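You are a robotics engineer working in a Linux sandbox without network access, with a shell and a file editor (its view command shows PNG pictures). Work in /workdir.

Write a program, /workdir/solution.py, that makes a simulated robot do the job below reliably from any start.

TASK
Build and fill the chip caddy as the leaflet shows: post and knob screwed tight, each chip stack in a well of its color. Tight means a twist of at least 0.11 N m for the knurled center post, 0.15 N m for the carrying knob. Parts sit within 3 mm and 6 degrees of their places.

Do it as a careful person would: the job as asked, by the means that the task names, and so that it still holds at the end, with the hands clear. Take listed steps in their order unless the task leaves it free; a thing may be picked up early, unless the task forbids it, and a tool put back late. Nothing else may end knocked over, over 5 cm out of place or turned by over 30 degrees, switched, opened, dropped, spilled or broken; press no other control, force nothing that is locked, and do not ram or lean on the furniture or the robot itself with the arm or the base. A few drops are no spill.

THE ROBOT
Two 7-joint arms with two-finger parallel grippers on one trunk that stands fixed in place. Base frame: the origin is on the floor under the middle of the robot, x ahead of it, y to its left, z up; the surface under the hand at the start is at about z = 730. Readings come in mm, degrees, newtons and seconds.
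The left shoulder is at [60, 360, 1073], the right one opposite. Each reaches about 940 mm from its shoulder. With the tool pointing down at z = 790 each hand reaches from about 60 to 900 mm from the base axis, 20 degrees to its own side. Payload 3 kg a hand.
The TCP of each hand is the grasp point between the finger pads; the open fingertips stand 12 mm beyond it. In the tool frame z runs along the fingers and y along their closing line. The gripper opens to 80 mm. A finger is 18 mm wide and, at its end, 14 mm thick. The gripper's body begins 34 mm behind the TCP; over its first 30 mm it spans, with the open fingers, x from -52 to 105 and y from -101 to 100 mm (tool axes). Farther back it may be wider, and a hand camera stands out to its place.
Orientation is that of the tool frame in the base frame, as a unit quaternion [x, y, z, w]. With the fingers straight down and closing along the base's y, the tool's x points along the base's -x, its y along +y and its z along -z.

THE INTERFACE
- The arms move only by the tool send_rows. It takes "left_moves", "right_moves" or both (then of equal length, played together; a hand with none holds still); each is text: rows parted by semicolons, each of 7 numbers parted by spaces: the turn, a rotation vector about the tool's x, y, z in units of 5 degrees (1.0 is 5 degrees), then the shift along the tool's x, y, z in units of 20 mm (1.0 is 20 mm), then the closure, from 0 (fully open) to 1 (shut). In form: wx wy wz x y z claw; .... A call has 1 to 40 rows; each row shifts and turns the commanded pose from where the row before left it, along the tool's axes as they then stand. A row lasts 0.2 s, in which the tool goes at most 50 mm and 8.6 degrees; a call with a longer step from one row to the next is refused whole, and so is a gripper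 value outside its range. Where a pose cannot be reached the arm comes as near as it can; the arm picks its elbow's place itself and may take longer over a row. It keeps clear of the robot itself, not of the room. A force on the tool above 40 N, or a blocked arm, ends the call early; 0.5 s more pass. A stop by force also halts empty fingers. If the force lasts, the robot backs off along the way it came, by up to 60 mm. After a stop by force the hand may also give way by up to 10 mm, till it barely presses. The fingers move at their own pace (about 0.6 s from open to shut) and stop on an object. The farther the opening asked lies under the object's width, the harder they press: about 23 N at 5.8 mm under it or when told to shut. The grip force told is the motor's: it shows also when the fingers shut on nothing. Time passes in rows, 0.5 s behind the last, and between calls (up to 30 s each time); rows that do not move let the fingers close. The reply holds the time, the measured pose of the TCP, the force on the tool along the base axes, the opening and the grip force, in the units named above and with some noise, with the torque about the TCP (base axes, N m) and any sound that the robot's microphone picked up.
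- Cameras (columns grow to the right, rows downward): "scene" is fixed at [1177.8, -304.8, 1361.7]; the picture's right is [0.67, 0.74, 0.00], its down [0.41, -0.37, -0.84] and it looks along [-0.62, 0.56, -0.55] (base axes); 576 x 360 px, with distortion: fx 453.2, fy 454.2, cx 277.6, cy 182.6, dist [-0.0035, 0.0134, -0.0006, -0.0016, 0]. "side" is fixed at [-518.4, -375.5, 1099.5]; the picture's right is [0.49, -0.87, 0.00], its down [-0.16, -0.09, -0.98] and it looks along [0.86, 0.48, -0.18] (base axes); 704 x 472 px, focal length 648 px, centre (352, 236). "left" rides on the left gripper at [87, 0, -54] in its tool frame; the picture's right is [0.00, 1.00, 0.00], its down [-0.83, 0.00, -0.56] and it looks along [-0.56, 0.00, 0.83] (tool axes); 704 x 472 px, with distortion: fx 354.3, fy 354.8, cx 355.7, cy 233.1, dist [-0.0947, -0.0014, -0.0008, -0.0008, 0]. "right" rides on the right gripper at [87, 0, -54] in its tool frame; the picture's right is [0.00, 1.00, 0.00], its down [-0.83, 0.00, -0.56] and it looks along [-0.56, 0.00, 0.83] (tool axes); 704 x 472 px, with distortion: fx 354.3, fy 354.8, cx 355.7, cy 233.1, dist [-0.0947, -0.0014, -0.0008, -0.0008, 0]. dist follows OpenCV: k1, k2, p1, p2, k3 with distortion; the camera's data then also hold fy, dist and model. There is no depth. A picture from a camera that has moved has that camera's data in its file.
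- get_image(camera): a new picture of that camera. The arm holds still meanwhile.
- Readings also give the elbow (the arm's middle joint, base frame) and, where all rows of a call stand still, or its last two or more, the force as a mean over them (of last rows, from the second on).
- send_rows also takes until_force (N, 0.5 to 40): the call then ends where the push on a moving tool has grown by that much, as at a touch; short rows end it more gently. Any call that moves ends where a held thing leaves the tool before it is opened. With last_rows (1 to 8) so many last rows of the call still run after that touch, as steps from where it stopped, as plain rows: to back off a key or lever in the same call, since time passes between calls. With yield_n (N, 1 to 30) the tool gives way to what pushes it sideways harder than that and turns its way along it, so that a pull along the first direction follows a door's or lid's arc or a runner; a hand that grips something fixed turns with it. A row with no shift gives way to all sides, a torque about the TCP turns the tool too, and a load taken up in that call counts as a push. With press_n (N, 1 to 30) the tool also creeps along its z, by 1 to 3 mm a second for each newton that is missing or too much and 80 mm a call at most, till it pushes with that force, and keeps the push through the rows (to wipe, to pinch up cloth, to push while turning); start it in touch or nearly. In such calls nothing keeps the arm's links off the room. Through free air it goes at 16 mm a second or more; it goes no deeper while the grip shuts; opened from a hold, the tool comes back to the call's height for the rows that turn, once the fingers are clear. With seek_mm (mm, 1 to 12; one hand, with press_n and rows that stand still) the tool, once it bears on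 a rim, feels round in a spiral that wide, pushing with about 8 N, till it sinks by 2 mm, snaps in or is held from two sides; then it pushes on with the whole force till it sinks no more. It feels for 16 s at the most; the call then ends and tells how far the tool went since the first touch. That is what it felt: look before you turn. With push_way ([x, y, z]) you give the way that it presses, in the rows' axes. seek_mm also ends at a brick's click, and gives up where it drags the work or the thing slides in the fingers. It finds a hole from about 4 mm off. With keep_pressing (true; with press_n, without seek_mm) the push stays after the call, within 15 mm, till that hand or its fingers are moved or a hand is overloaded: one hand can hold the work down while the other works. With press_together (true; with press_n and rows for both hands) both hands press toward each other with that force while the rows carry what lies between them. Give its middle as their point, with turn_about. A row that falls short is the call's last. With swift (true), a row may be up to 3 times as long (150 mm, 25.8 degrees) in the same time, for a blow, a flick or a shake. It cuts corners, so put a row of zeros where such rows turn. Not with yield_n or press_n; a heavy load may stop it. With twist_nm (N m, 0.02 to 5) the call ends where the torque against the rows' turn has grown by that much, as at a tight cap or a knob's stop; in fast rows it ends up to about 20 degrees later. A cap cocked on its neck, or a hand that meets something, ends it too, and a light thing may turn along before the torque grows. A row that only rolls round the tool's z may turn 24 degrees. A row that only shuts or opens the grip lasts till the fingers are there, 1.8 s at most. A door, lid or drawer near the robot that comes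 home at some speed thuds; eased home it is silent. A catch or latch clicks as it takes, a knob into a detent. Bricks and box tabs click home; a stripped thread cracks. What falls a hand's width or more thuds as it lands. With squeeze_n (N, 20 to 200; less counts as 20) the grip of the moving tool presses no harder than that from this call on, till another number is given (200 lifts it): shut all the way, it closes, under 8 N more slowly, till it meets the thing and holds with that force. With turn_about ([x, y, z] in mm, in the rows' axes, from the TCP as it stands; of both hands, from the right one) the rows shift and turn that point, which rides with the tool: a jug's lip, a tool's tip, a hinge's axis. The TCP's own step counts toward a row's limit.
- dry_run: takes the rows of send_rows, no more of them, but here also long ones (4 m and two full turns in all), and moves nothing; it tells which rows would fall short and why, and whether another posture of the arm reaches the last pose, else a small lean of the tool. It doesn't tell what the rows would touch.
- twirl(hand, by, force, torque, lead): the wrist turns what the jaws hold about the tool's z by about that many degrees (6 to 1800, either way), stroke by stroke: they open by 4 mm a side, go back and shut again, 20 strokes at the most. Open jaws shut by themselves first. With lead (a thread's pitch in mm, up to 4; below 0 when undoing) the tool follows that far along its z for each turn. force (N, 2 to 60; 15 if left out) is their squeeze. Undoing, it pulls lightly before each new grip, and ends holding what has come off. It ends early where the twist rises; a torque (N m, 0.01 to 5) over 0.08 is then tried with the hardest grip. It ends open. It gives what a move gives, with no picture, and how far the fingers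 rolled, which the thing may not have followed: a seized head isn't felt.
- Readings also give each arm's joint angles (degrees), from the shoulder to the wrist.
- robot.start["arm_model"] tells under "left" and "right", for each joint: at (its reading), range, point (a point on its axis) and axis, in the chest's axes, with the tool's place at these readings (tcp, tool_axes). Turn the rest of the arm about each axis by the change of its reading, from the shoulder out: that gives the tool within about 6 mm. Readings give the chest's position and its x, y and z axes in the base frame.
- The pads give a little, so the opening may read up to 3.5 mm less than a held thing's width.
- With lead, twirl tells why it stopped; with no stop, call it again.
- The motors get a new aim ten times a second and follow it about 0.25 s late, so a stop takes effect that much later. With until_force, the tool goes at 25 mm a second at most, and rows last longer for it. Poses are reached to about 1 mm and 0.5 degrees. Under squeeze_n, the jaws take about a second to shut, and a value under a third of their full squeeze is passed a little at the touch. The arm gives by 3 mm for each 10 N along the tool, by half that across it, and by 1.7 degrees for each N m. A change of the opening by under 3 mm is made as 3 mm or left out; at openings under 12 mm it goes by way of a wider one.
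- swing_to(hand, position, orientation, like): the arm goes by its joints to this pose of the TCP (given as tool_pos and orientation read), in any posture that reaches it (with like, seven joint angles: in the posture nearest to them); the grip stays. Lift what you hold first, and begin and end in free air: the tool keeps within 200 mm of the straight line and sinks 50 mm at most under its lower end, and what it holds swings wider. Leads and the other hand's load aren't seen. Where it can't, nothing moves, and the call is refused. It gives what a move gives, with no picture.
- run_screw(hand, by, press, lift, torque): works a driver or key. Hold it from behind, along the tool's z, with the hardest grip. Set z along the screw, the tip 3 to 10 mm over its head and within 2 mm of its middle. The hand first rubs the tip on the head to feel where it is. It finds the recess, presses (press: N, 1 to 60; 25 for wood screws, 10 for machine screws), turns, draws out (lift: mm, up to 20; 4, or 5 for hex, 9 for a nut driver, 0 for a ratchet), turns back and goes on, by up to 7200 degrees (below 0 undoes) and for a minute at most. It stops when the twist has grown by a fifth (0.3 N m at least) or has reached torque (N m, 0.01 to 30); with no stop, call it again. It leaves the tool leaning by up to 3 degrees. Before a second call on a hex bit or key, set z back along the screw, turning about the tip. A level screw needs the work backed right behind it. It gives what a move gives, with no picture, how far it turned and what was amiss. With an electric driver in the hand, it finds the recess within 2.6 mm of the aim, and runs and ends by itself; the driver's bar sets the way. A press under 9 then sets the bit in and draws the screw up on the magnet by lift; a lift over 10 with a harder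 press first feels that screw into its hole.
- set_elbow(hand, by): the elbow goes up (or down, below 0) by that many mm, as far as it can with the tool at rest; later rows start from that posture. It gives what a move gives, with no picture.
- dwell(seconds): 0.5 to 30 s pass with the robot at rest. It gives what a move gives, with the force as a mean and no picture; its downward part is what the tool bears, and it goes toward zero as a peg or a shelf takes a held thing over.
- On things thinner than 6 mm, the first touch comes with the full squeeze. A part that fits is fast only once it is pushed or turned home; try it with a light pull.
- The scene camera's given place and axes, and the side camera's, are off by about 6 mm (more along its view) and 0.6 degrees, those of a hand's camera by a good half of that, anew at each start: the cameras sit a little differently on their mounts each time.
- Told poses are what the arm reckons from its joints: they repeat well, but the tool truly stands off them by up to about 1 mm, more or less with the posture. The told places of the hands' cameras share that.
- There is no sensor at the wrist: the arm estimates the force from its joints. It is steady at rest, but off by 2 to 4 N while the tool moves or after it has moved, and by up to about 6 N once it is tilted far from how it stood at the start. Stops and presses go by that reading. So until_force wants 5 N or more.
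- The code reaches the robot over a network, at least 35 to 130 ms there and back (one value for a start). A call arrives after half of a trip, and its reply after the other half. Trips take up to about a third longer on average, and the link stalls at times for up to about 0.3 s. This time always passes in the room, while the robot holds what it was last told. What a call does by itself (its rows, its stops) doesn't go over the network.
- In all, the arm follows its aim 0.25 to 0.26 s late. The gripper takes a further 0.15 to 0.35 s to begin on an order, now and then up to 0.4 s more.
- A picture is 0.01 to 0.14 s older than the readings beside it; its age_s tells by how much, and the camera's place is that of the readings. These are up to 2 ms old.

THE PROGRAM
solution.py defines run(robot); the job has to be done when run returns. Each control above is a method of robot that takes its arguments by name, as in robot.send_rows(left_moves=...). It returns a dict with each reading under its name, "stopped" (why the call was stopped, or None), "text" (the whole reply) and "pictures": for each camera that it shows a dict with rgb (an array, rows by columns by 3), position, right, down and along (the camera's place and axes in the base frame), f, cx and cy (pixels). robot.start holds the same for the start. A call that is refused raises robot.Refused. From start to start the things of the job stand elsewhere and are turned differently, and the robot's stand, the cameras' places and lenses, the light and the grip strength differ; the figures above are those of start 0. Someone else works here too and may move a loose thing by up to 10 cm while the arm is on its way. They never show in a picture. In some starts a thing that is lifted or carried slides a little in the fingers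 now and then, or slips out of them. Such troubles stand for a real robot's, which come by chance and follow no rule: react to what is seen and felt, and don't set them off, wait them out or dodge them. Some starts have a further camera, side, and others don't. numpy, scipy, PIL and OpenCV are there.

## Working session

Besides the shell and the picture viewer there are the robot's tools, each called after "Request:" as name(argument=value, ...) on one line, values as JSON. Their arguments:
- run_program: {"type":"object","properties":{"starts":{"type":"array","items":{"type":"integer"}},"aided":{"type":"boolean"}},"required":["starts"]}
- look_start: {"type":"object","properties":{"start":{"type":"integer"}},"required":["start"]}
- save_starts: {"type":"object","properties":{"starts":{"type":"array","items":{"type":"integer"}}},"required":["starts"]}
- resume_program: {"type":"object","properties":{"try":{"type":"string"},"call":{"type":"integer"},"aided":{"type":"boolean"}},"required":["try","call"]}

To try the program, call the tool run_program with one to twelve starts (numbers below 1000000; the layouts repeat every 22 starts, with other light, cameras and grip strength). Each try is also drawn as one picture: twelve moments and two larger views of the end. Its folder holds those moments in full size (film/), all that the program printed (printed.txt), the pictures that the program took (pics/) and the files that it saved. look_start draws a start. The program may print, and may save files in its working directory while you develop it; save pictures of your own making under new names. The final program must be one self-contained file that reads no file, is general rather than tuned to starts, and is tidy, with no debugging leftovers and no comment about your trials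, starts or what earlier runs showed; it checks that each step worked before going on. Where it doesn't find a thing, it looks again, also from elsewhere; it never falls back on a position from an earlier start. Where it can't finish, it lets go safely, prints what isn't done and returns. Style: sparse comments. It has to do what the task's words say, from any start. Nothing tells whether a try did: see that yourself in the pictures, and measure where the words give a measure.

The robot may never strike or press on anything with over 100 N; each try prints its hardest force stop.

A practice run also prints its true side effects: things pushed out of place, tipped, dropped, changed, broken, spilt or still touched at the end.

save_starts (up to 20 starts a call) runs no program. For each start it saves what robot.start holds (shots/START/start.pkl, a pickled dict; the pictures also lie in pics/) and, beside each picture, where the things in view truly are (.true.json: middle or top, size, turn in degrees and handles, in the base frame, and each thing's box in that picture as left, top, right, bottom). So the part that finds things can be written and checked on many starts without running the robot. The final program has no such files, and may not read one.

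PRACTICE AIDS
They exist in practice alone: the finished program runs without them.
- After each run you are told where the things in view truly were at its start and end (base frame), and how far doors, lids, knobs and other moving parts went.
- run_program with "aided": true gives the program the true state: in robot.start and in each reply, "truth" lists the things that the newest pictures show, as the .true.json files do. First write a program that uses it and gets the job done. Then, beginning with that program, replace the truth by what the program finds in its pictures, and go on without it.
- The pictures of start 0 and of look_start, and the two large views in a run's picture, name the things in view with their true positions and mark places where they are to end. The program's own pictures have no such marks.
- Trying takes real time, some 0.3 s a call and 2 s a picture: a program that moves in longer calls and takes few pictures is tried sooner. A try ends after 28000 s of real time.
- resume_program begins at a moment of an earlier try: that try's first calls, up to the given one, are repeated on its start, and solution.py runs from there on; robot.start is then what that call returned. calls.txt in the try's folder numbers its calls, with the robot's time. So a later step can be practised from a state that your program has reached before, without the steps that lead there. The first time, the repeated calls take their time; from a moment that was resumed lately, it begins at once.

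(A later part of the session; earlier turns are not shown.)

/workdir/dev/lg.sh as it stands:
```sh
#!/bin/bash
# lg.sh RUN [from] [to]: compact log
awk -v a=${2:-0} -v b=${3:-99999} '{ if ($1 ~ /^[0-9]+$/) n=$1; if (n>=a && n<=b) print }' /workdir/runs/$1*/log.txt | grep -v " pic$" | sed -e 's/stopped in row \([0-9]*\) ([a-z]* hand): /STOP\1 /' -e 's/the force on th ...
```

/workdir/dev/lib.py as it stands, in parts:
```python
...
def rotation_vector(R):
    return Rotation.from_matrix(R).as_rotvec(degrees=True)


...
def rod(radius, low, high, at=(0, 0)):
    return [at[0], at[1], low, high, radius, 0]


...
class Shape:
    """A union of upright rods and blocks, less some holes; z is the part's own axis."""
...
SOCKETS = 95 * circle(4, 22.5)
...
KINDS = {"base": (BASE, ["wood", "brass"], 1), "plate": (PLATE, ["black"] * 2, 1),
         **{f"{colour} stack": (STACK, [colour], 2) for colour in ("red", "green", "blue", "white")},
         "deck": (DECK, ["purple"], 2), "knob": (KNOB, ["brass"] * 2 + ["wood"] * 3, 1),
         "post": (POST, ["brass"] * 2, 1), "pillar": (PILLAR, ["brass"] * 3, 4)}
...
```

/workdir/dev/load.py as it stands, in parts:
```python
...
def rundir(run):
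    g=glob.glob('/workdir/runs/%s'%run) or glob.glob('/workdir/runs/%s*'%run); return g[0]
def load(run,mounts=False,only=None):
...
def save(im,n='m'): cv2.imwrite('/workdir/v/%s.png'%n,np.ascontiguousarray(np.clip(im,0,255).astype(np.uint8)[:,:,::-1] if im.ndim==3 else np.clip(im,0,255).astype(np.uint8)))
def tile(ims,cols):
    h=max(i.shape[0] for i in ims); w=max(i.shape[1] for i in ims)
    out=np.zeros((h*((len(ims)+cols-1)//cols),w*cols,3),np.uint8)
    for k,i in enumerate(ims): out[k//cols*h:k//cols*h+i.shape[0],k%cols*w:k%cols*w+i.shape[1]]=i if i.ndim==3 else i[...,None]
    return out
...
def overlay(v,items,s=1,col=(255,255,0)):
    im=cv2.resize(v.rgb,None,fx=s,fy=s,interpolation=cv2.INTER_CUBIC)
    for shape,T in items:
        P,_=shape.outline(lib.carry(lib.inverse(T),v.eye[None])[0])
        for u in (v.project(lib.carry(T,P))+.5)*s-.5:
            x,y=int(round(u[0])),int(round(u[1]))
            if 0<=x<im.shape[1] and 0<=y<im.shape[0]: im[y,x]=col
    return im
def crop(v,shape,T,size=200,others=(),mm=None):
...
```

View /workdir/runs/035_start60/film.png

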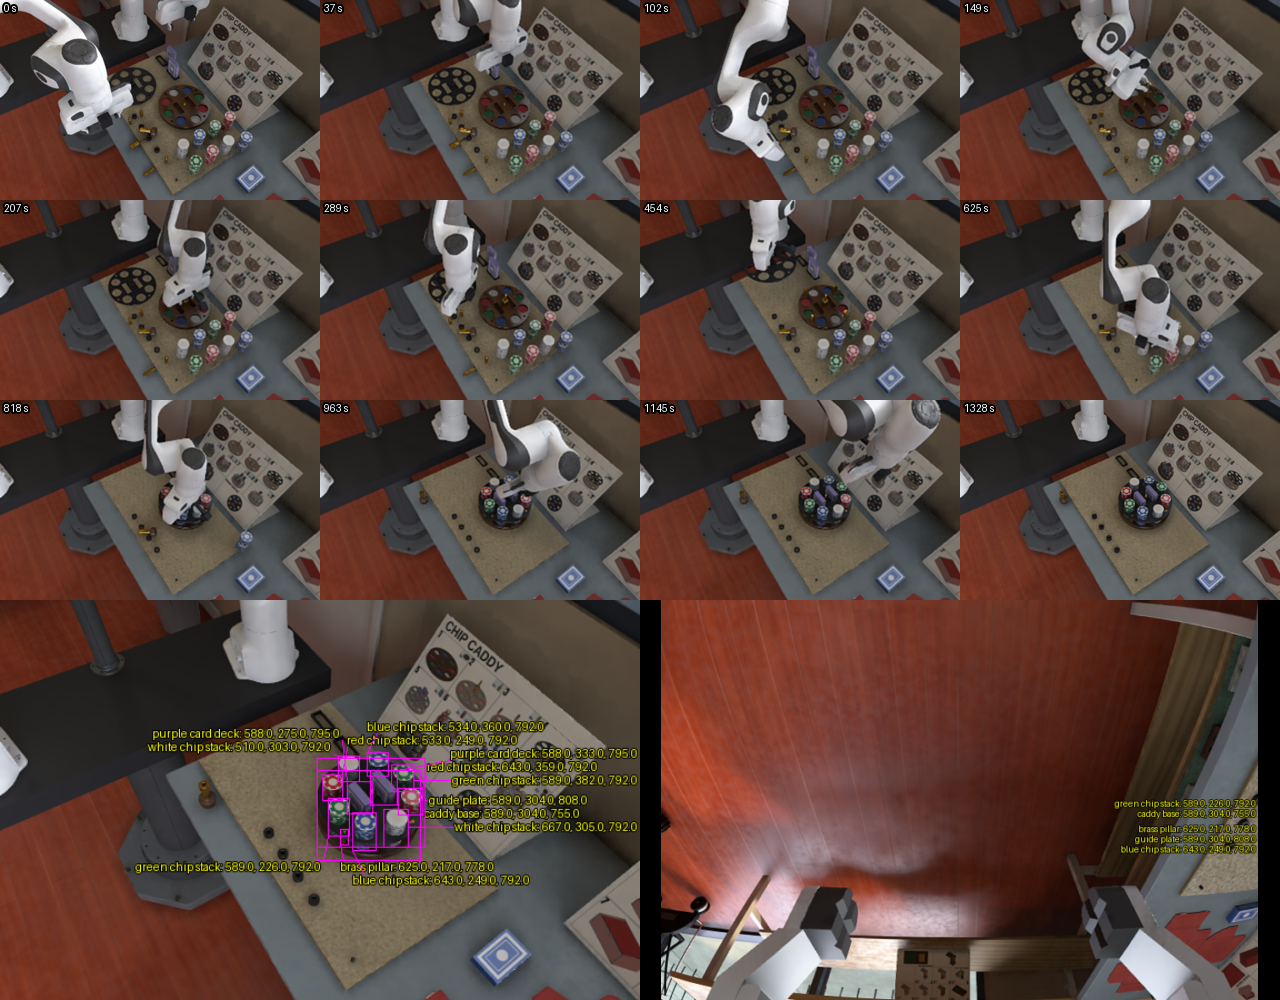

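```bash
cd /workdir; W=190 dev/lg.sh 035_start49 478 487; echo; W=150 dev/lg.sh 035_start84 590 720 | grep -v touch
```

```text
 478 l n5 t863 p=[592.7 222.5 886.6] e=[ 234 322 1347] q=[ 8 19 10 123 -25 46 -53] F=[-1.0, -0.7, -2.9] w=44.6/0.1 (2s)
 479 l n1 t864 p=[592.7 222.5 886.8] F=[-1.0, -0.9, -3.0] w=79.4/0.0 (1s)
 caddy plate True q0.54 col0.88 c=[591.8 300.8 807.7] tilt0.1 moved=[-0.1 -0.6 -0.3] 0.2deg err=
 seated green stack True q0.77 col0.67 c=[594.1 222.8 794. ] tilt1.6 moved=[1.5 0.5 2.6] 1.6deg err=
CHECKPOINT 480 clock 1540
TAKE knob [860. 127.5 751.1] tilt93 left cost5.4 lean115 h27 tilts 22/35 -> spot [404. 120. 755.8]
 481 l swing n0 t872 p=[853.3 127.4 856. ] e=[ 366 297 1169] q=[ 8 59 13 67 -28 37 -146] F=[0.1, -0.3, -1.6] w=79.4/0.1 (7s)
 482 l n2 t874 p=[853.9 126.9 824.4] e=[ 371 294 1149] q=[ 9 62 12 65 -28 35 -146] F=[0.8, -0.1, -0.1] w=79.4/0.0 (1s)
 there knob True q0.65 col0.74 c=[860.7 126.4 750.3] tilt91.6 moved=[ 0.7 -1. -0.8] 1.7deg err=
 484 l n1 t875 p=[854.5 127.1 823.6] F=[0.6, -1.0, -1.2] w=25.4/0.1 (2s)
 485 l n20 U t880 p=[854.2 126. 754.2] F=[1.6, -0.1, -1.1] w=25.4/0.0 STOP20 the force on the tool passed its limit at 40 ['stops so far: 1, the hardest at 40 N'] (5s)
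 486 l n1 t881 p=[854.2 125.9 754.4] F=[1.5, 0.1, -0.6] w=14.9/37.6 ['stops so far: 1, the hardest at 40 N'] (4s)
 487 l n4 t882 p=[853.8 126. 788.8] e=[ 375 292 1127] q=[ 9 66 11 64 -30 31 -144] F=[0.6, -0.3, -1.8] w=14.9/37.9 ['stops so far: 1, the hardest at 40 N'] (3s)

 590 l n1 t1122 p=[587.3 153.2 887.4] F=[-1.2, 0.5, 0.7] w=37.0/25.8 (2s)
 592 l n1 t1124 p=[586. 152.6 887.4] F=[-0.5, 0.0, 1.3] w=37.0/26.1 (2s)
 594 l n1 t1126 p=[587. 152.4 887.4] F=[-1.1, 0.1, 0.5] w=37.0/26.2 (2s)
 596 l n1 t1128 p=[587.8 151. 887.4] F=[-1.1, 1.0, 0.5] w=37.0/25.8 (2s)
 597 l n1 t1129 p=[587.9 152.1 888.3] F=[-1.4, 0.3, 0.5] w=37.0/25.7 (1s)
 599 l n1 t1132 p=[589.2 153.3 887.7] F=[-1.2, 0.3, 0.6] w=37.0/25.9 (2s)
 LOWER True off=[ 2. 1.5 10.3] [12. 11.2 10.9 11.2 11.2 11.1 11.2 11.2 9.6]
 601 l n1 t1135 p=[589.2 153.3 884.1] F=[-1.1, -0.4, 2.5] w=43.0/0.0 (3s)
 602 l n5 t1136 p=[588.9 153.2 954.4] e=[ 226 329 1353] q=[ 7 16 6 116 32 61 -124] F=[0.2, 1.9, 1.8] w=43.0/0.1 (2s)
 603 l n1 t1138 p=[588.9 153.1 954.5] F=[0.1, 2.2, 2.1] w=79.9/0.0 (2s)
 caddy plate True q0.64 col0.78 c=[588. 153.6 808.1] tilt0.1 moved=[ 0.1 -0.4 0. ] 0.1deg err=
 seated knob True q0.81 col0.60 c=[588.2 154.2 859.3] tilt0.5 moved=[0.4 1. 7.4] 0.5deg err=
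CHECKPOINT 604 clock 2143
 605 l swing n0 t1140 p=[587.9 154.3 954.5] e=[ 190 300 1367] q=[ 30 11 -9 122 2 46 -136] F=[-0.6, 1.4, 0.2] w=79.9/0.1 (2s)
 there knob True q0.81 col0.52 c=[589.2 154.7 859.7] tilt0.9 moved=[1. 0.5 0.4] 1.0deg err=
 607 l n1 t1141 p=[589.3 154.9 954.4] F=[0.1, 1.0, -0.5] w=48.0/0.0 (2s)
 608 l n20 U t1146 p=[588.9 155.1 884.1] F=[0.3, 1.3, 0.4] w=48.0/0.1 (5s)
 609 l n1 t1147 p=[589.1 154.8 884.2] F=[0.0, 1.9, 0.3] w=48.0/0.0 (1s)
 610 l n10 t1149 p=[589.3 154.5 884.7] e=[ 193 210 1330] q=[ 65 26 -44 122 28 42 68] F=[-0.2, 2.9, 0.3] w=48.0/0.1 (4s)
 611 l n1 {'squeeze_n': 22} t1150 p=[589.1 154.7 884.6] F=[-0.8, 3.6, 0.6] Tz=0.07 w=37.0/20.0 (3s)
 612 l n16 {'press_n': 8, 'twist_nm': 0.15} t1153 p=[589.3 154.5 884.3] F=[-1.8, 1.7, 1.8] Tz=0.19 w=37.0/20.6 STOP6 the torque grew by the amount ask
 613 l n10 {'press_n': 10} t1155 p=[589.4 154.3 884.2] F=[-5.0, 2.7, 9.0] Tz=0.11 w=37.0/20.3 (11s)
 614 l n1 {'squeeze_n': 200} t1157 p=[589.3 154.3 884.2] F=[-1.9, 1.4, 0.1] Tz=0.09 w=48.0/0.0 (4s)
 615 l n1 t1158 p=[589.2 154.5 883.1] F=[-2.2, 1.5, 0.5] w=48.0/0.0 (1s)
 616 l n1 t1158 p=[590.1 153.9 885.1] F=[-1.4, 1.7, -0.4] w=48.0/0.1 (1s)
 617 l n5 t1160 p=[589.9 154.7 885.1] e=[ 197 217 1333] q=[ 62 25 -42 122 26 41 76] F=[-1.4, 1.7, 0.6] w=48.0/0.0 (2s)
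 618 l n1 {'squeeze_n': 22} t1162 p=[589.3 154.5 885.2] F=[-4.7, 1.6, 1.1] Tz=0.0 w=36.7/20.5 (3s)
 619 l n16 {'press_n': 8, 'twist_nm': 0.15} t1163 p=[589.2 154.5 885.1] F=[-0.7, 3.3, 1.2] Tz=0.32 w=36.7/19.9 STOP3 the torque grew by the amount ask
 620 l n10 {'press_n': 10} t1165 p=[589.3 154.4 885. ] F=[-4.9, 3.8, 9.1] Tz=0.11 w=36.7/20.3 (8s)
 621 l n1 {'squeeze_n': 200} t1167 p=[589.3 154.4 885.1] F=[-1.2, 2.3, 0.4] Tz=0.11 w=47.8/0.1 (4s)
 622 l n1 t1168 p=[589.3 154.4 883.9] F=[-1.3, 2.0, 0.6] w=47.8/0.2 (1s)
 623 l n1 t1169 p=[589.2 154.2 885. ] F=[-0.9, 1.3, 0.4] w=47.8/0.1 (1s)
 624 l n2 t1170 p=[589.4 153.9 884.7] e=[ 199 221 1334] q=[ 60 24 -40 122 24 41 80] F=[-0.6, 1.3, 0.1] w=47.8/0.0 (1s)
 625 l n1 {'squeeze_n': 22} t1171 p=[589.1 154.2 884.7] F=[-0.8, 1.9, 0.2] Tz=0.17 w=36.7/19.9 (2s)
 626 l n16 {'press_n': 8, 'twist_nm': 0.15} t1176 p=[589.3 154.3 883.9] F=[-2.4, 3.2, 7.6] Tz=0.12 w=36.7/20.2 (18s)
 627 l n1 {'squeeze_n': 200} t1178 p=[589.2 154.3 884. ] F=[0.0, 2.6, 1.5] Tz=0.14 w=47.8/0.2 (5s)
 628 l n1 t1178 p=[589.2 154.3 884. ] F=[-0.1, 2.6, 1.5] w=47.8/0.1 (1s)
 629 l n1 t1179 p=[589.3 154.3 884. ] F=[0.1, 3.0, 1.2] w=47.8/0.1 (1s)
 630 l n10 t1182 p=[589.4 154.6 884.3] e=[ 208 241 1339] q=[ 52 22 -30 123 18 40 70] F=[-0.7, 3.2, -0.1] w=47.8/0.0 (3s)
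 631 l n1 {'squeeze_n': 22} t1183 p=[589.4 154.7 883.5] F=[-0.6, 2.7, 0.1] Tz=0.17 w=37.0/20.6 (4s)
 632 l n16 {'press_n': 8, 'twist_nm': 0.15} t1188 p=[588.8 154.1 882.2] F=[-5.1, 3.8, 8.8] Tz=0.2 w=37.0/20.9 (15s)
 633 l n1 {'squeeze_n': 200} t1190 p=[588.7 154.1 882.2] F=[0.6, 1.6, 1.3] Tz=0.2 w=48.0/0.1 (4s)
 634 l n1 t1190 p=[589.6 154. 882.2] F=[0.0, 2.2, 1.2] w=48.0/0.1 (1s)
 635 l n1 t1191 p=[588.5 154.5 883.2] F=[0.5, 2.2, 0.9] w=48.0/0.1 (1s)
 636 l n11 t1194 p=[588.5 154.2 882.8] e=[ 214 256 1341] q=[ 44 21 -23 123 13 39 70] F=[-0.9, 2.2, -1.1] w=48.0/0.1 (3s)
 637 l n1 {'squeeze_n': 22} t1196 p=[589. 154.7 883.4] F=[-0.3, 1.6, -1.1] Tz=0.12 w=37.0/20.0 (4s)
 638 l n16 {'press_n': 8, 'twist_nm': 0.15} t1200 p=[589.2 154.4 882.6] F=[-0.5, -0.7, 1.5] Tz=0.07 w=37.0/20.2 STOP14 the torque grew by the amount a
 639 l n10 {'press_n': 10} t1203 p=[589.4 154.2 882.5] F=[-2.8, 2.6, 10.5] Tz=0.09 w=37.0/20.5 (11s)
 640 l n1 {'squeeze_n': 200} t1205 p=[589.3 154.3 882.5] F=[1.0, 1.2, -0.5] Tz=0.06 w=48.0/0.1 (3s)
 641 l n1 t1206 p=[589.2 154.3 880.9] F=[0.6, 1.1, -0.2] w=48.0/0.1 (1s)
 642 l n1 t1206 p=[589.2 154. 882.4] F=[0.5, 1.0, -0.2] w=48.0/0.1 (1s)
 643 l n9 t1209 p=[589.2 153.7 882.6] e=[ 216 262 1343] q=[ 40 20 -19 123 11 38 73] F=[-2.0, 2.5, 0.0] w=48.0/0.1 (3s)
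 644 l n1 {'squeeze_n': 22} t1210 p=[589. 153.9 882.6] F=[-2.0, 2.6, 0.4] Tz=0.04 w=37.0/20.3 (3s)
 645 l n16 {'press_n': 8, 'twist_nm': 0.15} t1215 p=[589.4 154.4 881.7] F=[-1.1, 0.7, 1.9] Tz=0.24 w=37.0/20.8 STOP16 the torque grew by the amount as
 646 l n10 {'press_n': 10} t1218 p=[589.6 154.2 881.6] F=[-5.2, 3.5, 11.9] Tz=0.08 w=37.0/20.6 (9s)
 647 l n1 {'squeeze_n': 200} t1219 p=[589.5 154.2 881.6] F=[-1.0, 1.4, 0.6] Tz=0.07 w=48.0/0.0 (4s)
 648 l n1 t1220 p=[589.3 154.1 880.1] F=[-0.7, 1.8, 1.3] w=48.0/0.1 (1s)
 649 l n1 t1221 p=[589.7 154.4 881.1] F=[-0.7, 1.8, 1.1] w=48.0/0.0 (1s)
 650 l n11 t1224 p=[590.5 154.9 882. ] e=[ 220 271 1343] q=[ 36 20 -14 123 8 38 67] F=[-0.1, 1.7, 1.1] w=48.0/0.1 (3s)
 651 l n1 {'squeeze_n': 22} t1225 p=[589.7 154.9 881.9] F=[0.0, 2.6, 1.0] Tz=0.11 w=37.0/20.4 (3s)
 652 l n16 {'press_n': 8, 'twist_nm': 0.15} t1230 p=[588.9 154.5 881.1] F=[-5.1, 4.9, 6.5] Tz=0.23 w=37.0/20.3 (19s)
 653 l n1 {'squeeze_n': 200} t1232 p=[588.8 154.5 881.1] F=[0.4, 2.4, -0.7] Tz=0.21 w=48.0/0.1 (4s)
 654 l n1 t1232 p=[589.9 154.1 881. ] F=[0.3, 2.6, -0.9] w=48.0/0.1 (1s)
 655 l n1 t1233 p=[588.8 154.4 880.9] F=[0.1, 2.3, -0.7] w=48.0/0.1 (1s)
 656 l n11 t1236 p=[589. 154.8 881.4] e=[ 222 278 1344] q=[ 31 19 -10 124 5 37 70] F=[0.1, 2.1, 0.2] w=48.0/0.1 (3s)
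 657 l n1 {'squeeze_n': 22} t1238 p=[589.3 154.3 881.6] F=[0.8, 1.5, 0.4] Tz=0.18 w=36.7/20.5 (3s)
 658 l n16 {'press_n': 8, 'twist_nm': 0.15} t1242 p=[589.2 154.2 880.4] F=[-2.6, 5.8, 7.6] Tz=0.15 w=36.7/20.4 (17s)
 659 l n1 {'squeeze_n': 200} t1243 p=[589.1 154.3 880.4] F=[-0.1, 4.3, 0.6] Tz=0.17 w=47.8/0.2 (5s)
 660 l n1 t1244 p=[589.1 154.3 880.4] F=[-0.2, 4.2, 0.6] w=47.8/0.0 (1s)
 661 l n1 t1245 p=[589.1 154.3 880.4] F=[0.1, 4.3, 0.6] w=47.8/0.0 (1s)
 662 l n11 t1248 p=[589.4 154.8 880.5] e=[ 225 283 1344] q=[ 28 19 -7 124 4 37 69] F=[-0.3, 2.7, 0.6] w=47.8/0.0 (3s)
 663 l n1 {'squeeze_n': 22} t1249 p=[589.6 154.5 880.5] F=[0.1, 2.6, 0.9] Tz=0.14 w=36.7/20.9 (3s)
 664 l n16 {'press_n': 8, 'twist_nm': 0.15} t1254 p=[589. 154.4 879.1] F=[-3.0, 4.2, 9.0] Tz=0.15 w=36.7/20.9 (25s)
 665 l n1 {'squeeze_n': 200} t1256 p=[589. 154.5 879.1] F=[0.0, 3.0, 1.9] Tz=0.18 w=47.8/0.1 (5s)
 666 l n1 t1256 p=[589. 154.4 879.1] F=[0.0, 2.9, 1.8] w=47.8/0.0 (1s)
 667 l n1 t1257 p=[589. 154.4 879.1] F=[-0.2, 2.9, 1.9] w=47.8/0.1 (1s)
 668 l n11 t1260 p=[589. 154.8 879.5] e=[ 227 286 1344] q=[ 26 19 -5 124 2 37 69] F=[-0.4, 2.3, 2.2] w=47.8/0.0 (4s)
 669 l n1 {'squeeze_n': 22} t1261 p=[589.4 154.3 879.7] F=[-0.2, 1.8, 3.5] Tz=0.1 w=37.0/20.4 (3s)
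 670 l n16 {'press_n': 8, 'twist_nm': 0.15} t1265 p=[589.3 154.1 879. ] F=[0.1, 1.2, 1.3] Tz=0.18 w=37.0/20.7 STOP11 the torque grew by the amount ask
 671 l n10 {'press_n': 10} t1268 p=[589.4 154. 878.9] F=[-4.2, 1.2, 11.0] Tz=0.08 w=37.0/19.9 (14s)
 672 l n1 {'squeeze_n': 200} t1269 p=[589.4 154.1 878.9] F=[-0.8, -0.1, 2.0] Tz=0.07 w=48.0/0.0 (5s)
 673 l n1 t1270 p=[589.3 154.1 877.7] F=[-0.9, -0.2, 2.0] w=48.0/0.0 (1s)
 674 l n1 t1271 p=[589.4 154.1 877.9] F=[-0.8, 0.0, 2.0] w=48.0/0.0 (1s)
 675 l n8 t1273 p=[590. 154.1 878.2] e=[ 228 285 1343] q=[ 26 20 -5 124 3 36 74] F=[-0.5, 1.8, 1.7] w=48.0/0.1 (2s)
 676 l n1 {'squeeze_n': 22} t1274 p=[589.7 154. 878.3] F=[-0.7, 1.8, 1.9] Tz=0.24 w=36.7/20.4 (3s)
 677 l n16 {'press_n': 8, 'twist_nm': 0.15} t1279 p=[589.2 154.1 877.5] F=[-4.4, 2.8, 8.2] Tz=0.18 w=36.7/20.6 (20s)
 678 l n1 {'squeeze_n': 200} t1280 p=[589.2 154.1 877.5] F=[-1.0, 1.4, 1.5] Tz=0.08 w=47.8/0.1 (5s)
 679 l n1 t1281 p=[589.2 154.2 877.5] F=[-1.2, 1.5, 1.2] w=47.8/0.1 (1s)
 680 l n1 t1282 p=[589.2 154.2 877.5] F=[-1.2, 1.5, 1.4] w=47.8/0.1 (1s)
 681 l n11 t1285 p=[589.6 154.4 877.3] e=[ 230 289 1343] q=[ 24 20 -3 124 2 36 68] F=[0.0, 1.4, 0.2] w=47.8/0.0 (3s)
 682 l n1 {'squeeze_n': 22} t1286 p=[589.1 153.9 877.4] F=[-0.5, 1.4, 0.2] Tz=0.1 w=36.7/20.3 (3s)
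 683 l n16 {'press_n': 8, 'twist_nm': 0.15} t1287 p=[589.2 154. 877.4] F=[-0.2, -0.7, 2.7] Tz=0.25 w=36.7/19.9 STOP2 the torque grew by the amount ask
 684 l n10 {'press_n': 10} t1290 p=[589.8 154.4 876.2] F=[-4.9, 3.5, 10.3] Tz=0.36 w=37.0/21.5 (10s)
 685 l n1 {'squeeze_n': 200} t1291 p=[589.7 154.4 876.1] F=[-1.4, 0.6, 1.5] Tz=0.18 w=48.0/0.0 (4s)
 686 l n1 t1292 p=[589.7 154.4 876.2] F=[-1.2, 1.1, 1.5] w=48.0/0.1 (1s)
 687 l n1 t1293 p=[589.7 154.5 876.1] F=[-0.9, 1.2, 1.2] w=48.0/0.1 (1s)
 688 l n2 t1294 p=[589.6 154.2 876.5] e=[ 229 285 1342] q=[ 26 20 -5 124 3 37 82] F=[-0.8, 1.2, 1.7] w=48.0/0.1 (1s)
 689 l n1 {'squeeze_n': 22} t1295 p=[589.7 154.3 876.7] F=[-0.4, 1.2, 1.3] Tz=0.16 w=37.0/20.3 (3s)
 690 l n16 {'press_n': 8, 'twist_nm': 0.15} t1296 p=[589.6 154.2 876.5] F=[-1.1, 2.4, 1.9] Tz=0.28 w=37.0/20.6 STOP2 the torque grew by the amount ask
 691 l n10 {'press_n': 10} t1299 p=[589.4 154.1 874.7] F=[-3.8, 3.1, 8.1] Tz=0.27 w=37.2/20.2 (8s)
 692 l n1 {'squeeze_n': 200} t1301 p=[589.4 154.1 874.6] F=[-0.7, 1.8, 0.2] Tz=0.13 w=48.0/0.1 (5s)
 693 l n1 t1302 p=[589.4 154.1 874.6] F=[-0.5, 2.0, 0.4] w=48.0/0.1 (1s)
 694 l n1 t1302 p=[589.3 154.1 874.6] F=[-0.4, 2.3, 0.5] w=48.0/0.0 (1s)
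 695 l n1 t1303 p=[589.5 154.4 874.6] F=[-1.1, 1.4, 0.7] w=48.0/0.0 (1s)
 696 l n1 {'squeeze_n': 22} t1305 p=[589.5 154.1 874.5] F=[-1.8, 1.0, 0.9] Tz=0.13 w=37.2/20.7 (3s)
 697 l n16 {'press_n': 8, 'twist_nm': 0.15} t1306 p=[589.4 154. 874.5] F=[-0.9, 3.1, 0.2] Tz=0.15 w=37.0/20.3 STOP2 the torque grew by the amount aske
 698 l n10 {'press_n': 10} t1308 p=[589.8 154.3 872.2] F=[-4.7, 3.5, 10.3] Tz=0.29 w=37.0/19.3 (8s)
 699 l n1 {'squeeze_n': 200} t1310 p=[589.8 154.3 872.2] F=[-0.8, 2.5, 2.1] Tz=0.15 w=48.0/0.2 (5s)
 700 l n1 t1311 p=[589.8 154.3 872.2] F=[-0.2, 2.8, 2.6] w=48.0/0.0 (1s)
 701 l n1 t1312 p=[589.6 154.3 874.1] F=[-1.2, 2.9, 2.5] w=48.0/0.1 (1s)
 702 l n1 t1313 p=[590. 154.5 874.2] F=[-0.7, 2.3, 1.0] w=48.0/0.1 (1s)
 703 l n1 {'squeeze_n': 22} t1314 p=[589.7 154.2 874.3] F=[-0.8, 3.1, 0.9] Tz=0.02 w=37.2/20.8 (2s)
 704 l n16 {'press_n': 8, 'twist_nm': 0.15} t1315 p=[589.5 153.9 874.1] F=[-2.3, 1.5, 2.8] Tz=0.09 w=37.2/20.1 STOP2 the torque grew by the amount ask
 705 l n10 {'press_n': 10} t1317 p=[589.7 154.1 872.1] F=[-4.3, 2.7, 9.2] Tz=0.39 w=37.0/20.1 (9s)
 706 l n1 {'squeeze_n': 200} t1319 p=[589.7 154.2 872.1] F=[-1.1, 1.7, 1.7] Tz=0.2 w=48.0/0.1 (5s)
 707 l n1 t1320 p=[589.7 154.2 872.2] F=[-1.0, 1.0, 1.3] w=48.0/0.0 (1s)
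 708 l n1 t1321 p=[589.3 154.4 874.3] F=[-0.4, 1.2, 0.7] w=48.0/0.1 (1s)
 709 l n1 t1322 p=[589.5 154.6 874.3] F=[-0.6, 1.3, 0.3] w=48.0/0.0 (1s)
 710 l n1 {'squeeze_n': 22} t1323 p=[589.4 154.2 874.3] F=[-0.5, 0.8, 0.6] Tz=0.05 w=37.2/20.4 (3s)
 711 l n16 {'press_n': 8, 'twist_nm': 0.15} t1324 p=[589.3 154. 874.1] F=[-0.7, 1.7, 1.0] Tz=-0.06 w=37.2/19.9 STOP2 the torque grew by the amount ask
 712 l n10 {'press_n': 10} t1327 p=[589.8 154.2 871.8] F=[-3.0, 2.2, 7.3] Tz=0.3 w=37.0/19.7 (9s)
 713 l n1 {'squeeze_n': 200} t1328 p=[589.7 154.2 871.8] F=[-1.0, 1.4, 1.6] Tz=0.15 w=47.8/0.1 (4s)
 714 l n1 t1329 p=[589.7 154.2 871.8] F=[-0.5, 1.6, 1.3] w=47.8/0.0 (1s)
 715 l n1 t1330 p=[589.8 154.2 874.8] F=[-1.0, 2.0, 1.1] w=47.8/0.0 (1s)
 716 l n1 t1331 p=[590. 154.3 874.6] F=[-2.0, 0.7, 1.3] w=47.8/0.1 (1s)
 717 l n1 {'squeeze_n': 22} t1332 p=[589.9 154.2 875.1] F=[-1.8, 0.8, 1.5] Tz=0.21 w=37.2/20.4 (3s)
 718 l n16 {'press_n': 8, 'twist_nm': 0.15} t1333 p=[589.8 154.2 875. ] F=[-0.5, 0.8, 0.5] Tz=0.17 w=37.0/20.4 STOP2 the torque grew by the amount ask
 719 l n10 {'press_n': 10} t1336 p=[589.8 154. 872.3] F=[-4.1, 3.2, 10.0] Tz=0.28 w=37.0/20.1 (9s)
 720 l n1 {'squeeze_n': 200} t1337 p=[589.8 154. 872.3] F=[-1.1, 2.2, 1.7] Tz=0.12 w=48.0/0.1 (4s)
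```

```bash
cd /workdir; W=190 dev/lg.sh 035_start50 248 275 | grep -v touch; grep -n -B2 -A12 "LOWER False" runs/035_start50/log.txt | cut -c1-170 | grep -E "load|caddy|pic|LOWER|there" | cut -c1-150
```

```text
 there pillar False q0.16 col0.00 c=[768.8 -42.2 790.4] tilt0.0 moved=[0. 0. 0.] 0.0deg err=
 seated pillar False q0.14 col0.00 c=[679.5 242.4 782.1] tilt0.8 moved=[ 0.9 -0. 3.4] 0.8deg err=
 seated pillar False q0.24 col0.00 c=[502.7 168.1 782. ] tilt3.1 moved=[-0.9 -0.2 3.4] 3.1deg err=
 seated pillar False q0.17 col0.00 c=[627.9 117.3 782.3] tilt0.7 moved=[-0.2 -0.5 3.6] 0.7deg err=
SURVEY 248 missing [] seated 3
CHECKPOINT 248 clock 703
TAKE pillar [597.6 -59.8 737.1] tilt90 right cost9.0 lean70 h37 tilts 20/70 -> seat [628.2 117.9 778.7]
 249 r swing n0 t447 p=[597.9 -72.7 855.4] e=[ 248 -254 1318] q=[ 32 27 -6 118 40 34 -100] F=[0.9, 1.1, -0.8] w=79.9/0.1 (15s)
 250 r n2 t448 p=[598.4 -72. 815.1] e=[ 269 -247 1297] q=[ 30 32 -3 116 42 31 -104] F=[-0.9, -0.6, -1.8] w=79.9/0.1 (1s)
 there pillar True q0.78 col0.73 c=[596.7 -59. 737.1] tilt90.0 moved=[-0.9 0.8 -0. ] 0.2deg err=
 252 r n1 t450 p=[597.4 -71.6 815.3] F=[0.2, -0.5, -1.7] w=23.8/0.0 (1s)
 253 r n20 U t454 p=[597.9 -72.3 744.8] F=[0.7, -1.2, -1.8] w=23.8/0.0 (3s)
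 254 r n1 t455 p=[598. -72.2 744.8] F=[0.3, -0.4, -2.0] w=12.9/21.7 (1s)
 255 r n4 t457 p=[598.4 -72.5 779.4] e=[ 283 -238 1277] q=[ 30 37 -3 114 44 28 -105] F=[-1.4, -1.7, -2.7] w=12.9/21.4 (1s)
 load pillar True q0.92 col0.62 c=[596.7 -59.3 771. ] tilt90.8 moved=[-0.4 -0. -0.7] 1.0deg err=
 257 r n13 t460 p=[597.9 -73. 950.5] e=[ 208 -280 1353] q=[ 32 16 -8 117 30 43 -91] F=[-1.2, -1.9, -3.6] w=12.9/22.0 (3s)
 258 r swing n0 t466 p=[625.9 110.2 950.3] e=[ 298 -288 1285] q=[ 6 37 34 102 104 29 37] F=[1.0, -1.2, -2.6] w=12.9/22.0 (8s)
 259 r n10 t469 p=[626. 110.6 822.1] e=[ 344 -274 1209] q=[ 9 52 30 96 109 32 24] F=[0.6, -0.5, -2.1] w=12.9/21.3 (3s)
 load pillar True q0.62 col0.70 c=[628.5 119. 809.2] tilt1.2 moved=[0.1 0.5 0.4] 0.2deg err=
 caddy base True q0.77 col0.38 c=[590.6 205.2 756.1] tilt0.0 moved=[-0.6 -0.2 0.3] 0.0deg err=
 261 r n1 t470 p=[625.1 109.8 821.6] F=[1.0, -0.3, -2.6] w=12.9/22.4 (1s)
 264 r n1 t476 p=[625.8 109.8 799.2] F=[0.4, -0.6, -3.2] w=12.9/22.0 (2s)
 266 r n1 t478 p=[625.2 111.1 799.2] F=[1.3, -1.1, -3.7] w=12.9/22.0 (2s)
 267 r n1 t479 p=[625.6 109.8 800.3] F=[-0.1, -0.6, -3.2] w=12.9/21.9 (1s)
 269 r n1 t481 p=[625.4 110.8 799.3] F=[-0.6, -0.1, -3.4] w=12.9/21.9 (2s)
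 271 r n1 t484 p=[624. 109.7 799.7] F=[0.5, -1.4, -3.3] w=12.9/21.8 (2s)
 273 r n1 t486 p=[624.3 109.4 799.3] F=[1.1, -0.5, -3.1] w=12.9/22.3 (2s)
 275 r n1 t488 p=[626.3 109.9 799.2] F=[0.2, -1.3, -4.0] w=12.9/22.0 (2s)
366:   LOWER False off=[ 1.2 -0.7 29.3] [5.3 5.6 5.4 5.3 5.6 5.6 5.2 5.5 5.6 5.4 5.6 5.5 5.2 5.1 5.5]
370- 298 r pic
371-   load pillar True q0.64 col0.72 c=[627.7 117.1 809.5] tilt0.4 moved=[0.1 0.7 0.3] 0.2deg err=
372-   caddy base True q0.76 col0.39 c=[590.8 205.3 756.1] tilt0.0 moved=[ 0.2  0.1 -0. ] 0.0deg err=
478:   LOWER False off=[ 2.7 -1.3 29.5] [5.8 5.4 5.8 5.8 5.7 5.5 5.4 5.7 5.8 5.9 5.9 5.8 5.9 5.6 5.5 5.4 5.5 5.5 5.7 5.8 5.8 5.8 5.8 5.8 5.6 5.6 5.4 5
483- 375 r pic
484-   load pillar True q0.37 col0.67 c=[548.8 -11.6 789.3] tilt0.4 moved=[0.1 0.5 0.1] 0.1deg err=
781:   LOWER False off=[ 3.6  0.  55.7] [ 6.9  7.8 10.1  8.4  8.6  8.4  9.3  8.5  8.4  8.9  8.6  8.8  8.3  8.3  8.3]
785- 614 l pic
786-   load plate True q0.70 col0.48 c=[591.7 205.  862.9] tilt0.5 moved=[ 0.1 -0.5  0.1] 6.6deg err=
787-   caddy base True q0.74 col0.44 c=[593.  203.8 755.4] tilt0.0 moved=[ 1.2 -1.9  0. ] 0.0deg err=
791- 618 l pic
792-   load plate True q0.72 col0.46 c=[592.9 203.6 863.4] tilt0.1 moved=[ 0.1 -0.3 -0.1] 0.2deg err=
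793-   caddy base True q0.74 col0.41 c=[593. 204. 755.] tilt0.0 moved=[ 0.1  0.1 -0.4] 0.0deg err=
```

```bash
cd /workdir/dev; python3 - <<'E'
from load import *
from lib import *
run='035_start50'
vs,_=load(run,mounts=True,only=[256,260,298]); fits=[json.loads(l) for l in open(rundir(run)+'/fits.jsonl')]
meta={m['n']:m for m in map(json.loads,open(rundir(run)+'/views.jsonl'))}
ims=[]
for v in vs:
    v.arm.mount=np.array(meta[v.n]['mount']); print(v.n,v.arm.mount[:3,3],rotation_vector(v.arm.mount[:3,:3]))
    fs=[f for f in fits if v.n in f['views'] and len(f['views'])<6]
    it=[(KINDS[f['name']][0],np.array(f['place'])) for f in fs]
    ims.append(crop(v,*it[0],470,it[1:],mm=32))
    if v.n==260:
        B=it[1][1]; S=Shape([rod(4.05,-.1,0,a) for a in SOCKETS],step=1)
        full=overlay(v,it+[(S,B)],col=(0,255,255),s=2)
save(np.vstack([tile(ims,3)[:,:1408],full]))
E
grep -n "seated pillar True\|LOWER True" ../runs/035_start50/log.txt | head -14 | cut -c1-160
```

```text
256 [-1.08  0.27  6.65] [-0.19 -0.33 -0.34]
260 [-1.08  0.27  6.65] [-0.19 -0.33 -0.34]
298 [-1.08  0.27  6.65] [-0.19 -0.33 -0.34]
133:   LOWER True off=[-0.3 -0.   6.4] [13.1  6.3]
226:   LOWER True off=[0.  0.7 0.7] [0.7]
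232:   seated pillar True q0.79 col0.91 c=[554.5 292.6 776.6] tilt0.9 moved=[ 0.1  0.1 -1.5] 0.9deg err=
568:   LOWER True off=[-0.2  0.2  0.7] [0.8]
574:   seated pillar True q0.71 col0.48 c=[679.5 242.7 777. ] tilt0.5 moved=[ 0.1  0.3 -0.6] 0.5deg err=
599:   LOWER True off=[ 0.6 -0.4 -2.4] [-2.3]
605:   seated pillar True q0.75 col0.91 c=[628.8 118.3 779.5] tilt1.6 moved=[ 0.9 -0.   0.7] 1.6deg err=
628:   LOWER True off=[ 0.1 -0.2 -2.6] [-2.6]
634:   seated pillar True q0.70 col0.92 c=[503.7 169.  778.9] tilt2.4 moved=[0.5 0.7 0.5] 2.4deg err=
802:   LOWER True off=[0.6 0.2 0.5] [35.8 -3.3]
830:   LOWER True off=[ 0.1 -0.7  0.1] [0.1]
859:   LOWER True off=[-0.3  0.4 -0.2] [-0.2]
888:   LOWER True off=[-0.  -0.2  0.5] [0.5]
917:   LOWER True off=[-0.1 -0.3  0.9] [0.9]
```

View /workdir/v/m.png

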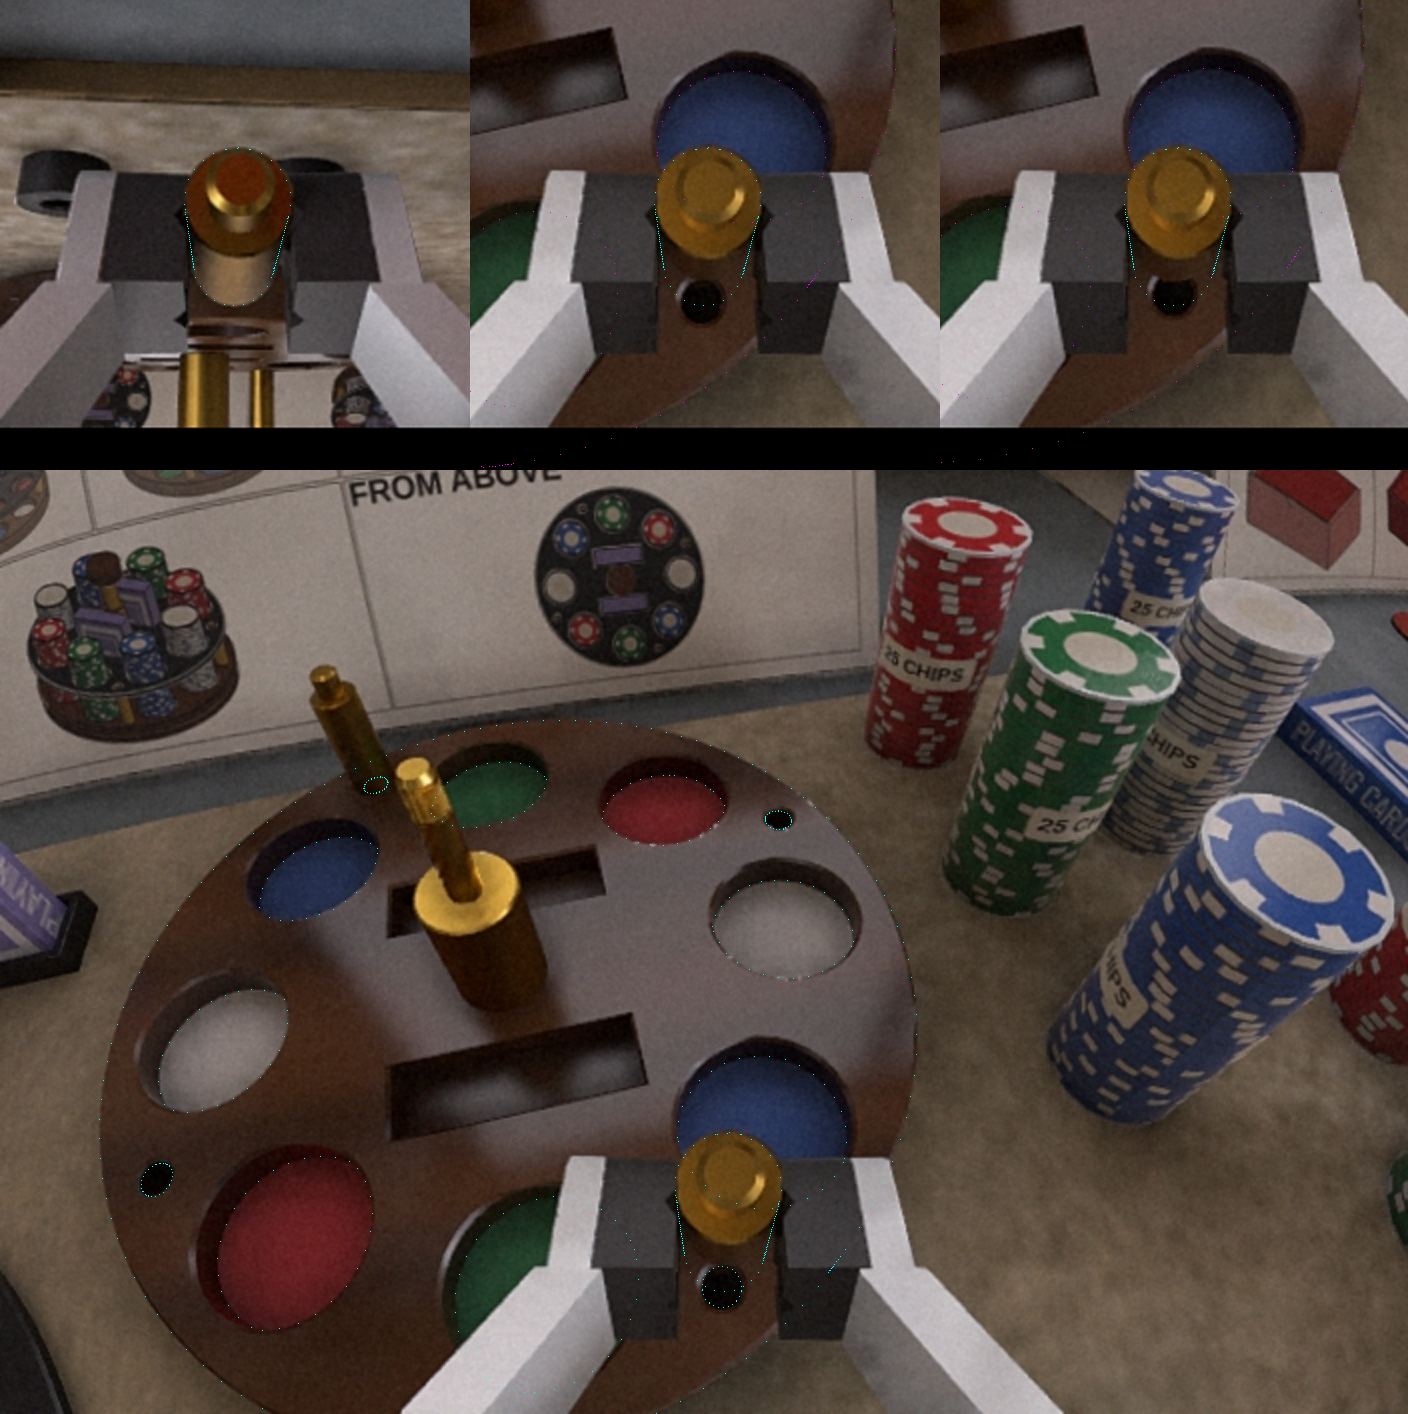

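```bash
cd /workdir; grep -n -B14 -A6 "no clear way" runs/035_start84/log.txt | cut -c1-260; cat dev/t_slip.py | head -50
```

```text
286- 228 r send_ n1  t444 p=[846.1 -45.5 846.9] F=[0.8, -0.4, 1.0] w=23.5/0.1   (1s)
287- 229 r send_ n20 {'until_force': 6} t449 p=[846.8 -45.7 776.2] F=[0.4, 0.2, 1.9] w=23.5/0.1   (3s)
288- 230 r send_ n1  t450 p=[846.8 -45.6 775. ] F=[1.5, 0.4, 2.0] w=13.4/26.4   (2s)
289- 231 r send_ n4  t452 p=[846.8 -45.7 810.4] e=[ 379 -299 1106] q=[   4   71   30   58  -36   33 -177] F=[0.4, 0.1, -1.9] w=13.4/26.0   (4s)
290- 232 r pic
291-   load pillar True q0.85 col0.85 c=[847.1 -45.4 798.9] tilt0.6 moved=[ 0.2  0.1 -1.4] 0.6deg err=
292- 233 r send_ n8  t455 p=[846.9 -44.9 909.5] e=[ 369 -309 1165] q=[   1   61   33   63  -34   39 -177] F=[1.2, -0.7, 0.1] w=13.4/25.8   (3s)
293- 233 r swing n0  t455 p=[846.9 -44.9 909.5] e=[ 369 -309 1165] q=[   1   61   33   63  -34   39 -177] F=[1.2, -0.7, 0.1] w=13.4/25.8 swing_to was refused: it found no way there; nothing moved  (1s)
294- 233 r swing n0  t455 p=[846.9 -44.9 909.5] e=[ 369 -309 1165] q=[   1   61   33   63  -34   39 -177] F=[1.2, -0.7, 0.1] w=13.4/25.8 swing_to was refused: it found no way there; nothing moved  (1s)
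295- 234 r send_ n11  t458 p=[ 847.3  -43.6 1061.8] e=[ 350 -303 1211] q=[   2   53   37   56  -29   54 -180] F=[0.8, 0.1, -2.3] w=13.4/26.1   (3s)
296- 235 r swing n0  t460 p=[ 630.6  -17.6 1124.4] e=[ 248 -310 1335] q=[  -1   24   40   84  -16   78 -153] F=[1.9, -0.2, 1.9] w=13.4/26.4   (2s)
297- 235 r swing n0  t460 p=[ 630.6  -17.6 1124.4] e=[ 248 -310 1335] q=[  -1   24   40   84  -16   78 -153] F=[1.9, -0.2, 1.9] w=13.4/26.4 swing_to was refused: it found no way there; nothing moved  (1s)
298- 236 r swing n0  t462 p=[619.1 -96.1 962.9] e=[ 234 -310 1345] q=[   8   20   19  110   -8   51 -113] F=[0.5, 1.2, 1.8] w=13.4/25.7   (2s)
299- 236 r swing n0  t462 p=[619.1 -96.1 962.9] e=[ 234 -310 1345] q=[   8   20   19  110   -8   51 -113] F=[0.5, 1.2, 1.8] w=13.4/25.7 swing_to was refused: it found no way there; nothing moved  (1s)
300:TROUBLE there is no clear way for the right hand [('advance', 1889), ('put', 1796), ('travel', 1550)]
301- 237 r swing n0  t464 p=[523.4  24.2 855.3] e=[ 252 -238 1307] q=[ 25  30  21 113 -49  51 -55] F=[1.7, 0.9, -0.5] w=13.4/25.7   (3s)
302- 238 r send_ n4  t466 p=[524.   23.5 800.7] e=[ 272 -222 1280] q=[ 27  37  18 111 -54  47 -51] F=[1.2, 0.4, 1.8] w=13.4/25.9   (2s)
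303- 239 r pic
304-   load pillar True q0.87 col0.92 c=[524.7  22.2 788.7] tilt0.4 moved=[ 0.3 -1.5 -0.8] 0.4deg err=
305- 240 r send_ n1  t467 p=[523.3  23.5 800.1] F=[2.6, 1.1, 0.3] w=13.4/25.6   (2s)
306- 241 r send_ n22 {'until_force': 6} t471 p=[523.   24.7 775.1] F=[0.8, 1.5, 0.3] w=13.4/25.7 stopped in row 19 (right hand): the force on the tool changed by as much as  (8s)
from t_held import *
import time
from multiprocessing import Pool
def foot(p,T): return carry(T,np.array([[0,0,p.shape.low],[0,0,p.shape.high]]))
def one(run):
    out=[]
    for v,f in held(run):
        p=Part(f['name'],np.array(f['before'])); t=time.time(); refine_held(p,v,[]); dt=time.time()-t
        B,L=np.array(f['before']),np.array(f['place']); T=p.place
        line='%s %d %s q%.2f(%.2f) %.1fs new-before %s %.1f  logged-before %s %.1f'%(run[-2:],v.n,p.name,p.quality,f['q'],dt,np.round(p.centre-carry(B,p.shape.middle[None])[0],1),p.offset(B)[1],np.round(carry(L,p.shape.middle[None])[0]-carry(B,p.shape.middle[None])[0],1),angle(L[:3,2],B[:3,2]))
        errs=[]
        if SIM and v.n%3==0:
          pads=pose(along(v.tool[:3,1],UP),carry(v.tool,PAD_MIDDLE*UP[None])[0])
          for slide,swing in ((4,0),(8,0),(14,3),(21,0),(5,15)):
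            q=Part(p.name,pads@inverse(pose(turn(UP,swing),-slide*X))@inverse(pads)@T); refine_held(q,v,[])
            errs.append(np.linalg.norm(foot(q,q.place)-foot(q,T),axis=1).max())
        out.append((line,p.offset(B),errs,p.quality))
    return out
SIM=len(sys.argv)>1
if __name__=='__main__':
    R=sum(Pool(2).map(one,['029_start%d'%s for s in(45,46,47,48)]),[])
    for line,off,errs,q in R:
        if off[0]>1.8 or off[1]>2 or q<0.6 or (errs and max(errs)>5): print(line,np.round(errs,1))
    print(len(R),'median off',np.median([r[1] for r in R],0))
    if SIM: E=np.array([r[2] for r in R if r[2]]); print(len(E),(E<2).mean(0))
```

```bash
cd /workdir; python3 - <<'E'
import re,glob
for f in sorted(glob.glob('runs/03[245]_start*/log.txt')):
    L=open(f).read().split('\n'); out=[]; 
    for i,l in enumerate(L):
        if "'squeeze_n': 200" in l and 'Tz=' in l:
            g=lambda s:float(re.search(r'Tz=(\S+)',s).group(1)); z=lambda s:float(re.search(r'p=\[.*?(\S+)\s*\]',s).group(1))
            seated="'press_n': 10" in L[i-1]
            out.append(('*' if seated else '')+'%d'%round(100*(g(L[i-1])-g(l)))+('(%.1f)'%(z(L[i-1])-z(L[i-2])) if seated else ''))
        if l.startswith('TAKE knob') and out and out[-1]!='|': out.append('|')
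    print(f[5:16],' '.join(out))
E
```

```text
032_start58 -2 *1(0.0) 0 -3 1 *12(0.1) *10(-0.1) *9(-0.2) *5(-0.1) *11(-0.2) *3(-0.1) *9(-0.1) *8(-1.2) *9(0.0) *8(-0.7) *9(-1.1) *13(-0.2) *13(-0.2) *8(-0.1) *7(0.1) *6(-0.1) *9(-0.2) *1(-0.9) *11(-1.1) *26(-1.3) | 2 0 *1(-0.1) -1 -1 2 *2(-0.1) 3 1 *0(0.0) 2 *29(-0.4)
032_start59 -1 1 *0(-0.4) -2 *11(-0.6) *32(-0.1)
032_start61 -2 *3(-0.2) -1 -3 *0(-0.4) *24(-1.1) | -3 -1 -7 4 -1 *-1(-0.3) -3 -4 7 *24(-1.2)
032_start63 -2 -3 -1 *2(-0.1) *15(-3.0) *17(-0.3) | 3 *3(-0.4) 4 -1 2 2 1 2 *1(-0.2) *1(-0.2) *17(-1.7) *14(-3.1) *18(-3.4) *30(-1.9)
034_start55 2 -3 -3 1 *17(-2.0) | 2 3 3 0 -2 -2 2 1 1 *25(-0.4)
034_start62 
034_start65 *1(-0.1) *1(-0.1) *0(-0.2) -3 *1(-0.1) *2(-0.1) 1 *17(-0.6) | *2(-0.2) -3 0 *-1(-0.2) 2 *0(-0.1) -4 *3(-0.2) -3 *2(-0.2) -1 2 *6(-0.1) *32(-0.3)
034_start81 1 2 *1(-0.2) -1 *3(-0.1) *0(-0.1) *19(-0.9) | *0(0.0) -4 -1 -2 -2 -1 1 *2(-0.1) *0(0.0) 3 *4(-0.1) *46(-0.2)
035_start49 -2 -3 *1(-0.2) 1 *34(-1.5) | -2 0 2 *1(-0.2) *0(-0.1) -2 2 *2(-0.1) -3 3 *-1(-0.1) -1 *33(-0.9)
035_start50 *1(-0.1) -1 -3 -3 -1 *18(-0.3) | *-1(-0.1) -2 *0(-0.2) -2 1 -3 *0(-0.2) *1(-0.1) *2(-0.1) *1(-0.1) 2 -1 *37(-1.3)
035_start60 *1(-0.1) *2(0.0) 4 *3(-0.1) -3 -5 *2(-0.1) *-1(-0.2) *19(-0.5) |
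035_start69 -3 *2(-0.1) 6 1 *0(0.0) *2(-0.1) *0(-0.1) *2(-0.1) *2(-0.1) *-4(-0.1) *19(-0.2) | -3 *-1(-0.2) -4 -1 *1(-0.1) *-1(-0.1) 3 *2(-0.1) *1(-0.1) *0(-0.1) 1 1 *2(-0.1) -2 *6(-0.1) *41(0.0)
035_start70 
035_start84 -2 -3 *2(-0.1) *2(-0.7) *0(-0.2) *16(-0.9) *14(-0.1) *29(0.0) | *2(-0.1) *0(-0.1) -2 0 *3(-0.1) *1(-0.1) 2 -2 -3 *1(-0.1) 10 *18(-1.2) *14(-1.8) *14(-2.3) *19(-2.0) *15(-2.3) *16(-2.7) *7(-2.9) *16(-2.0) *19(-2.2) *15(-2.9) *14(-2.5) *18(-2.0) *16(-3.1) *15(-2.8) *14(-2.5) *15(-2.5) *18(-2.1) *14(-2.8) *13(-1.9) *17(-2.2) *16(-2.3) *13(-2.4) *16(-3.6) *14(-3.2) *12(-2.6) *21(-1.5)
```

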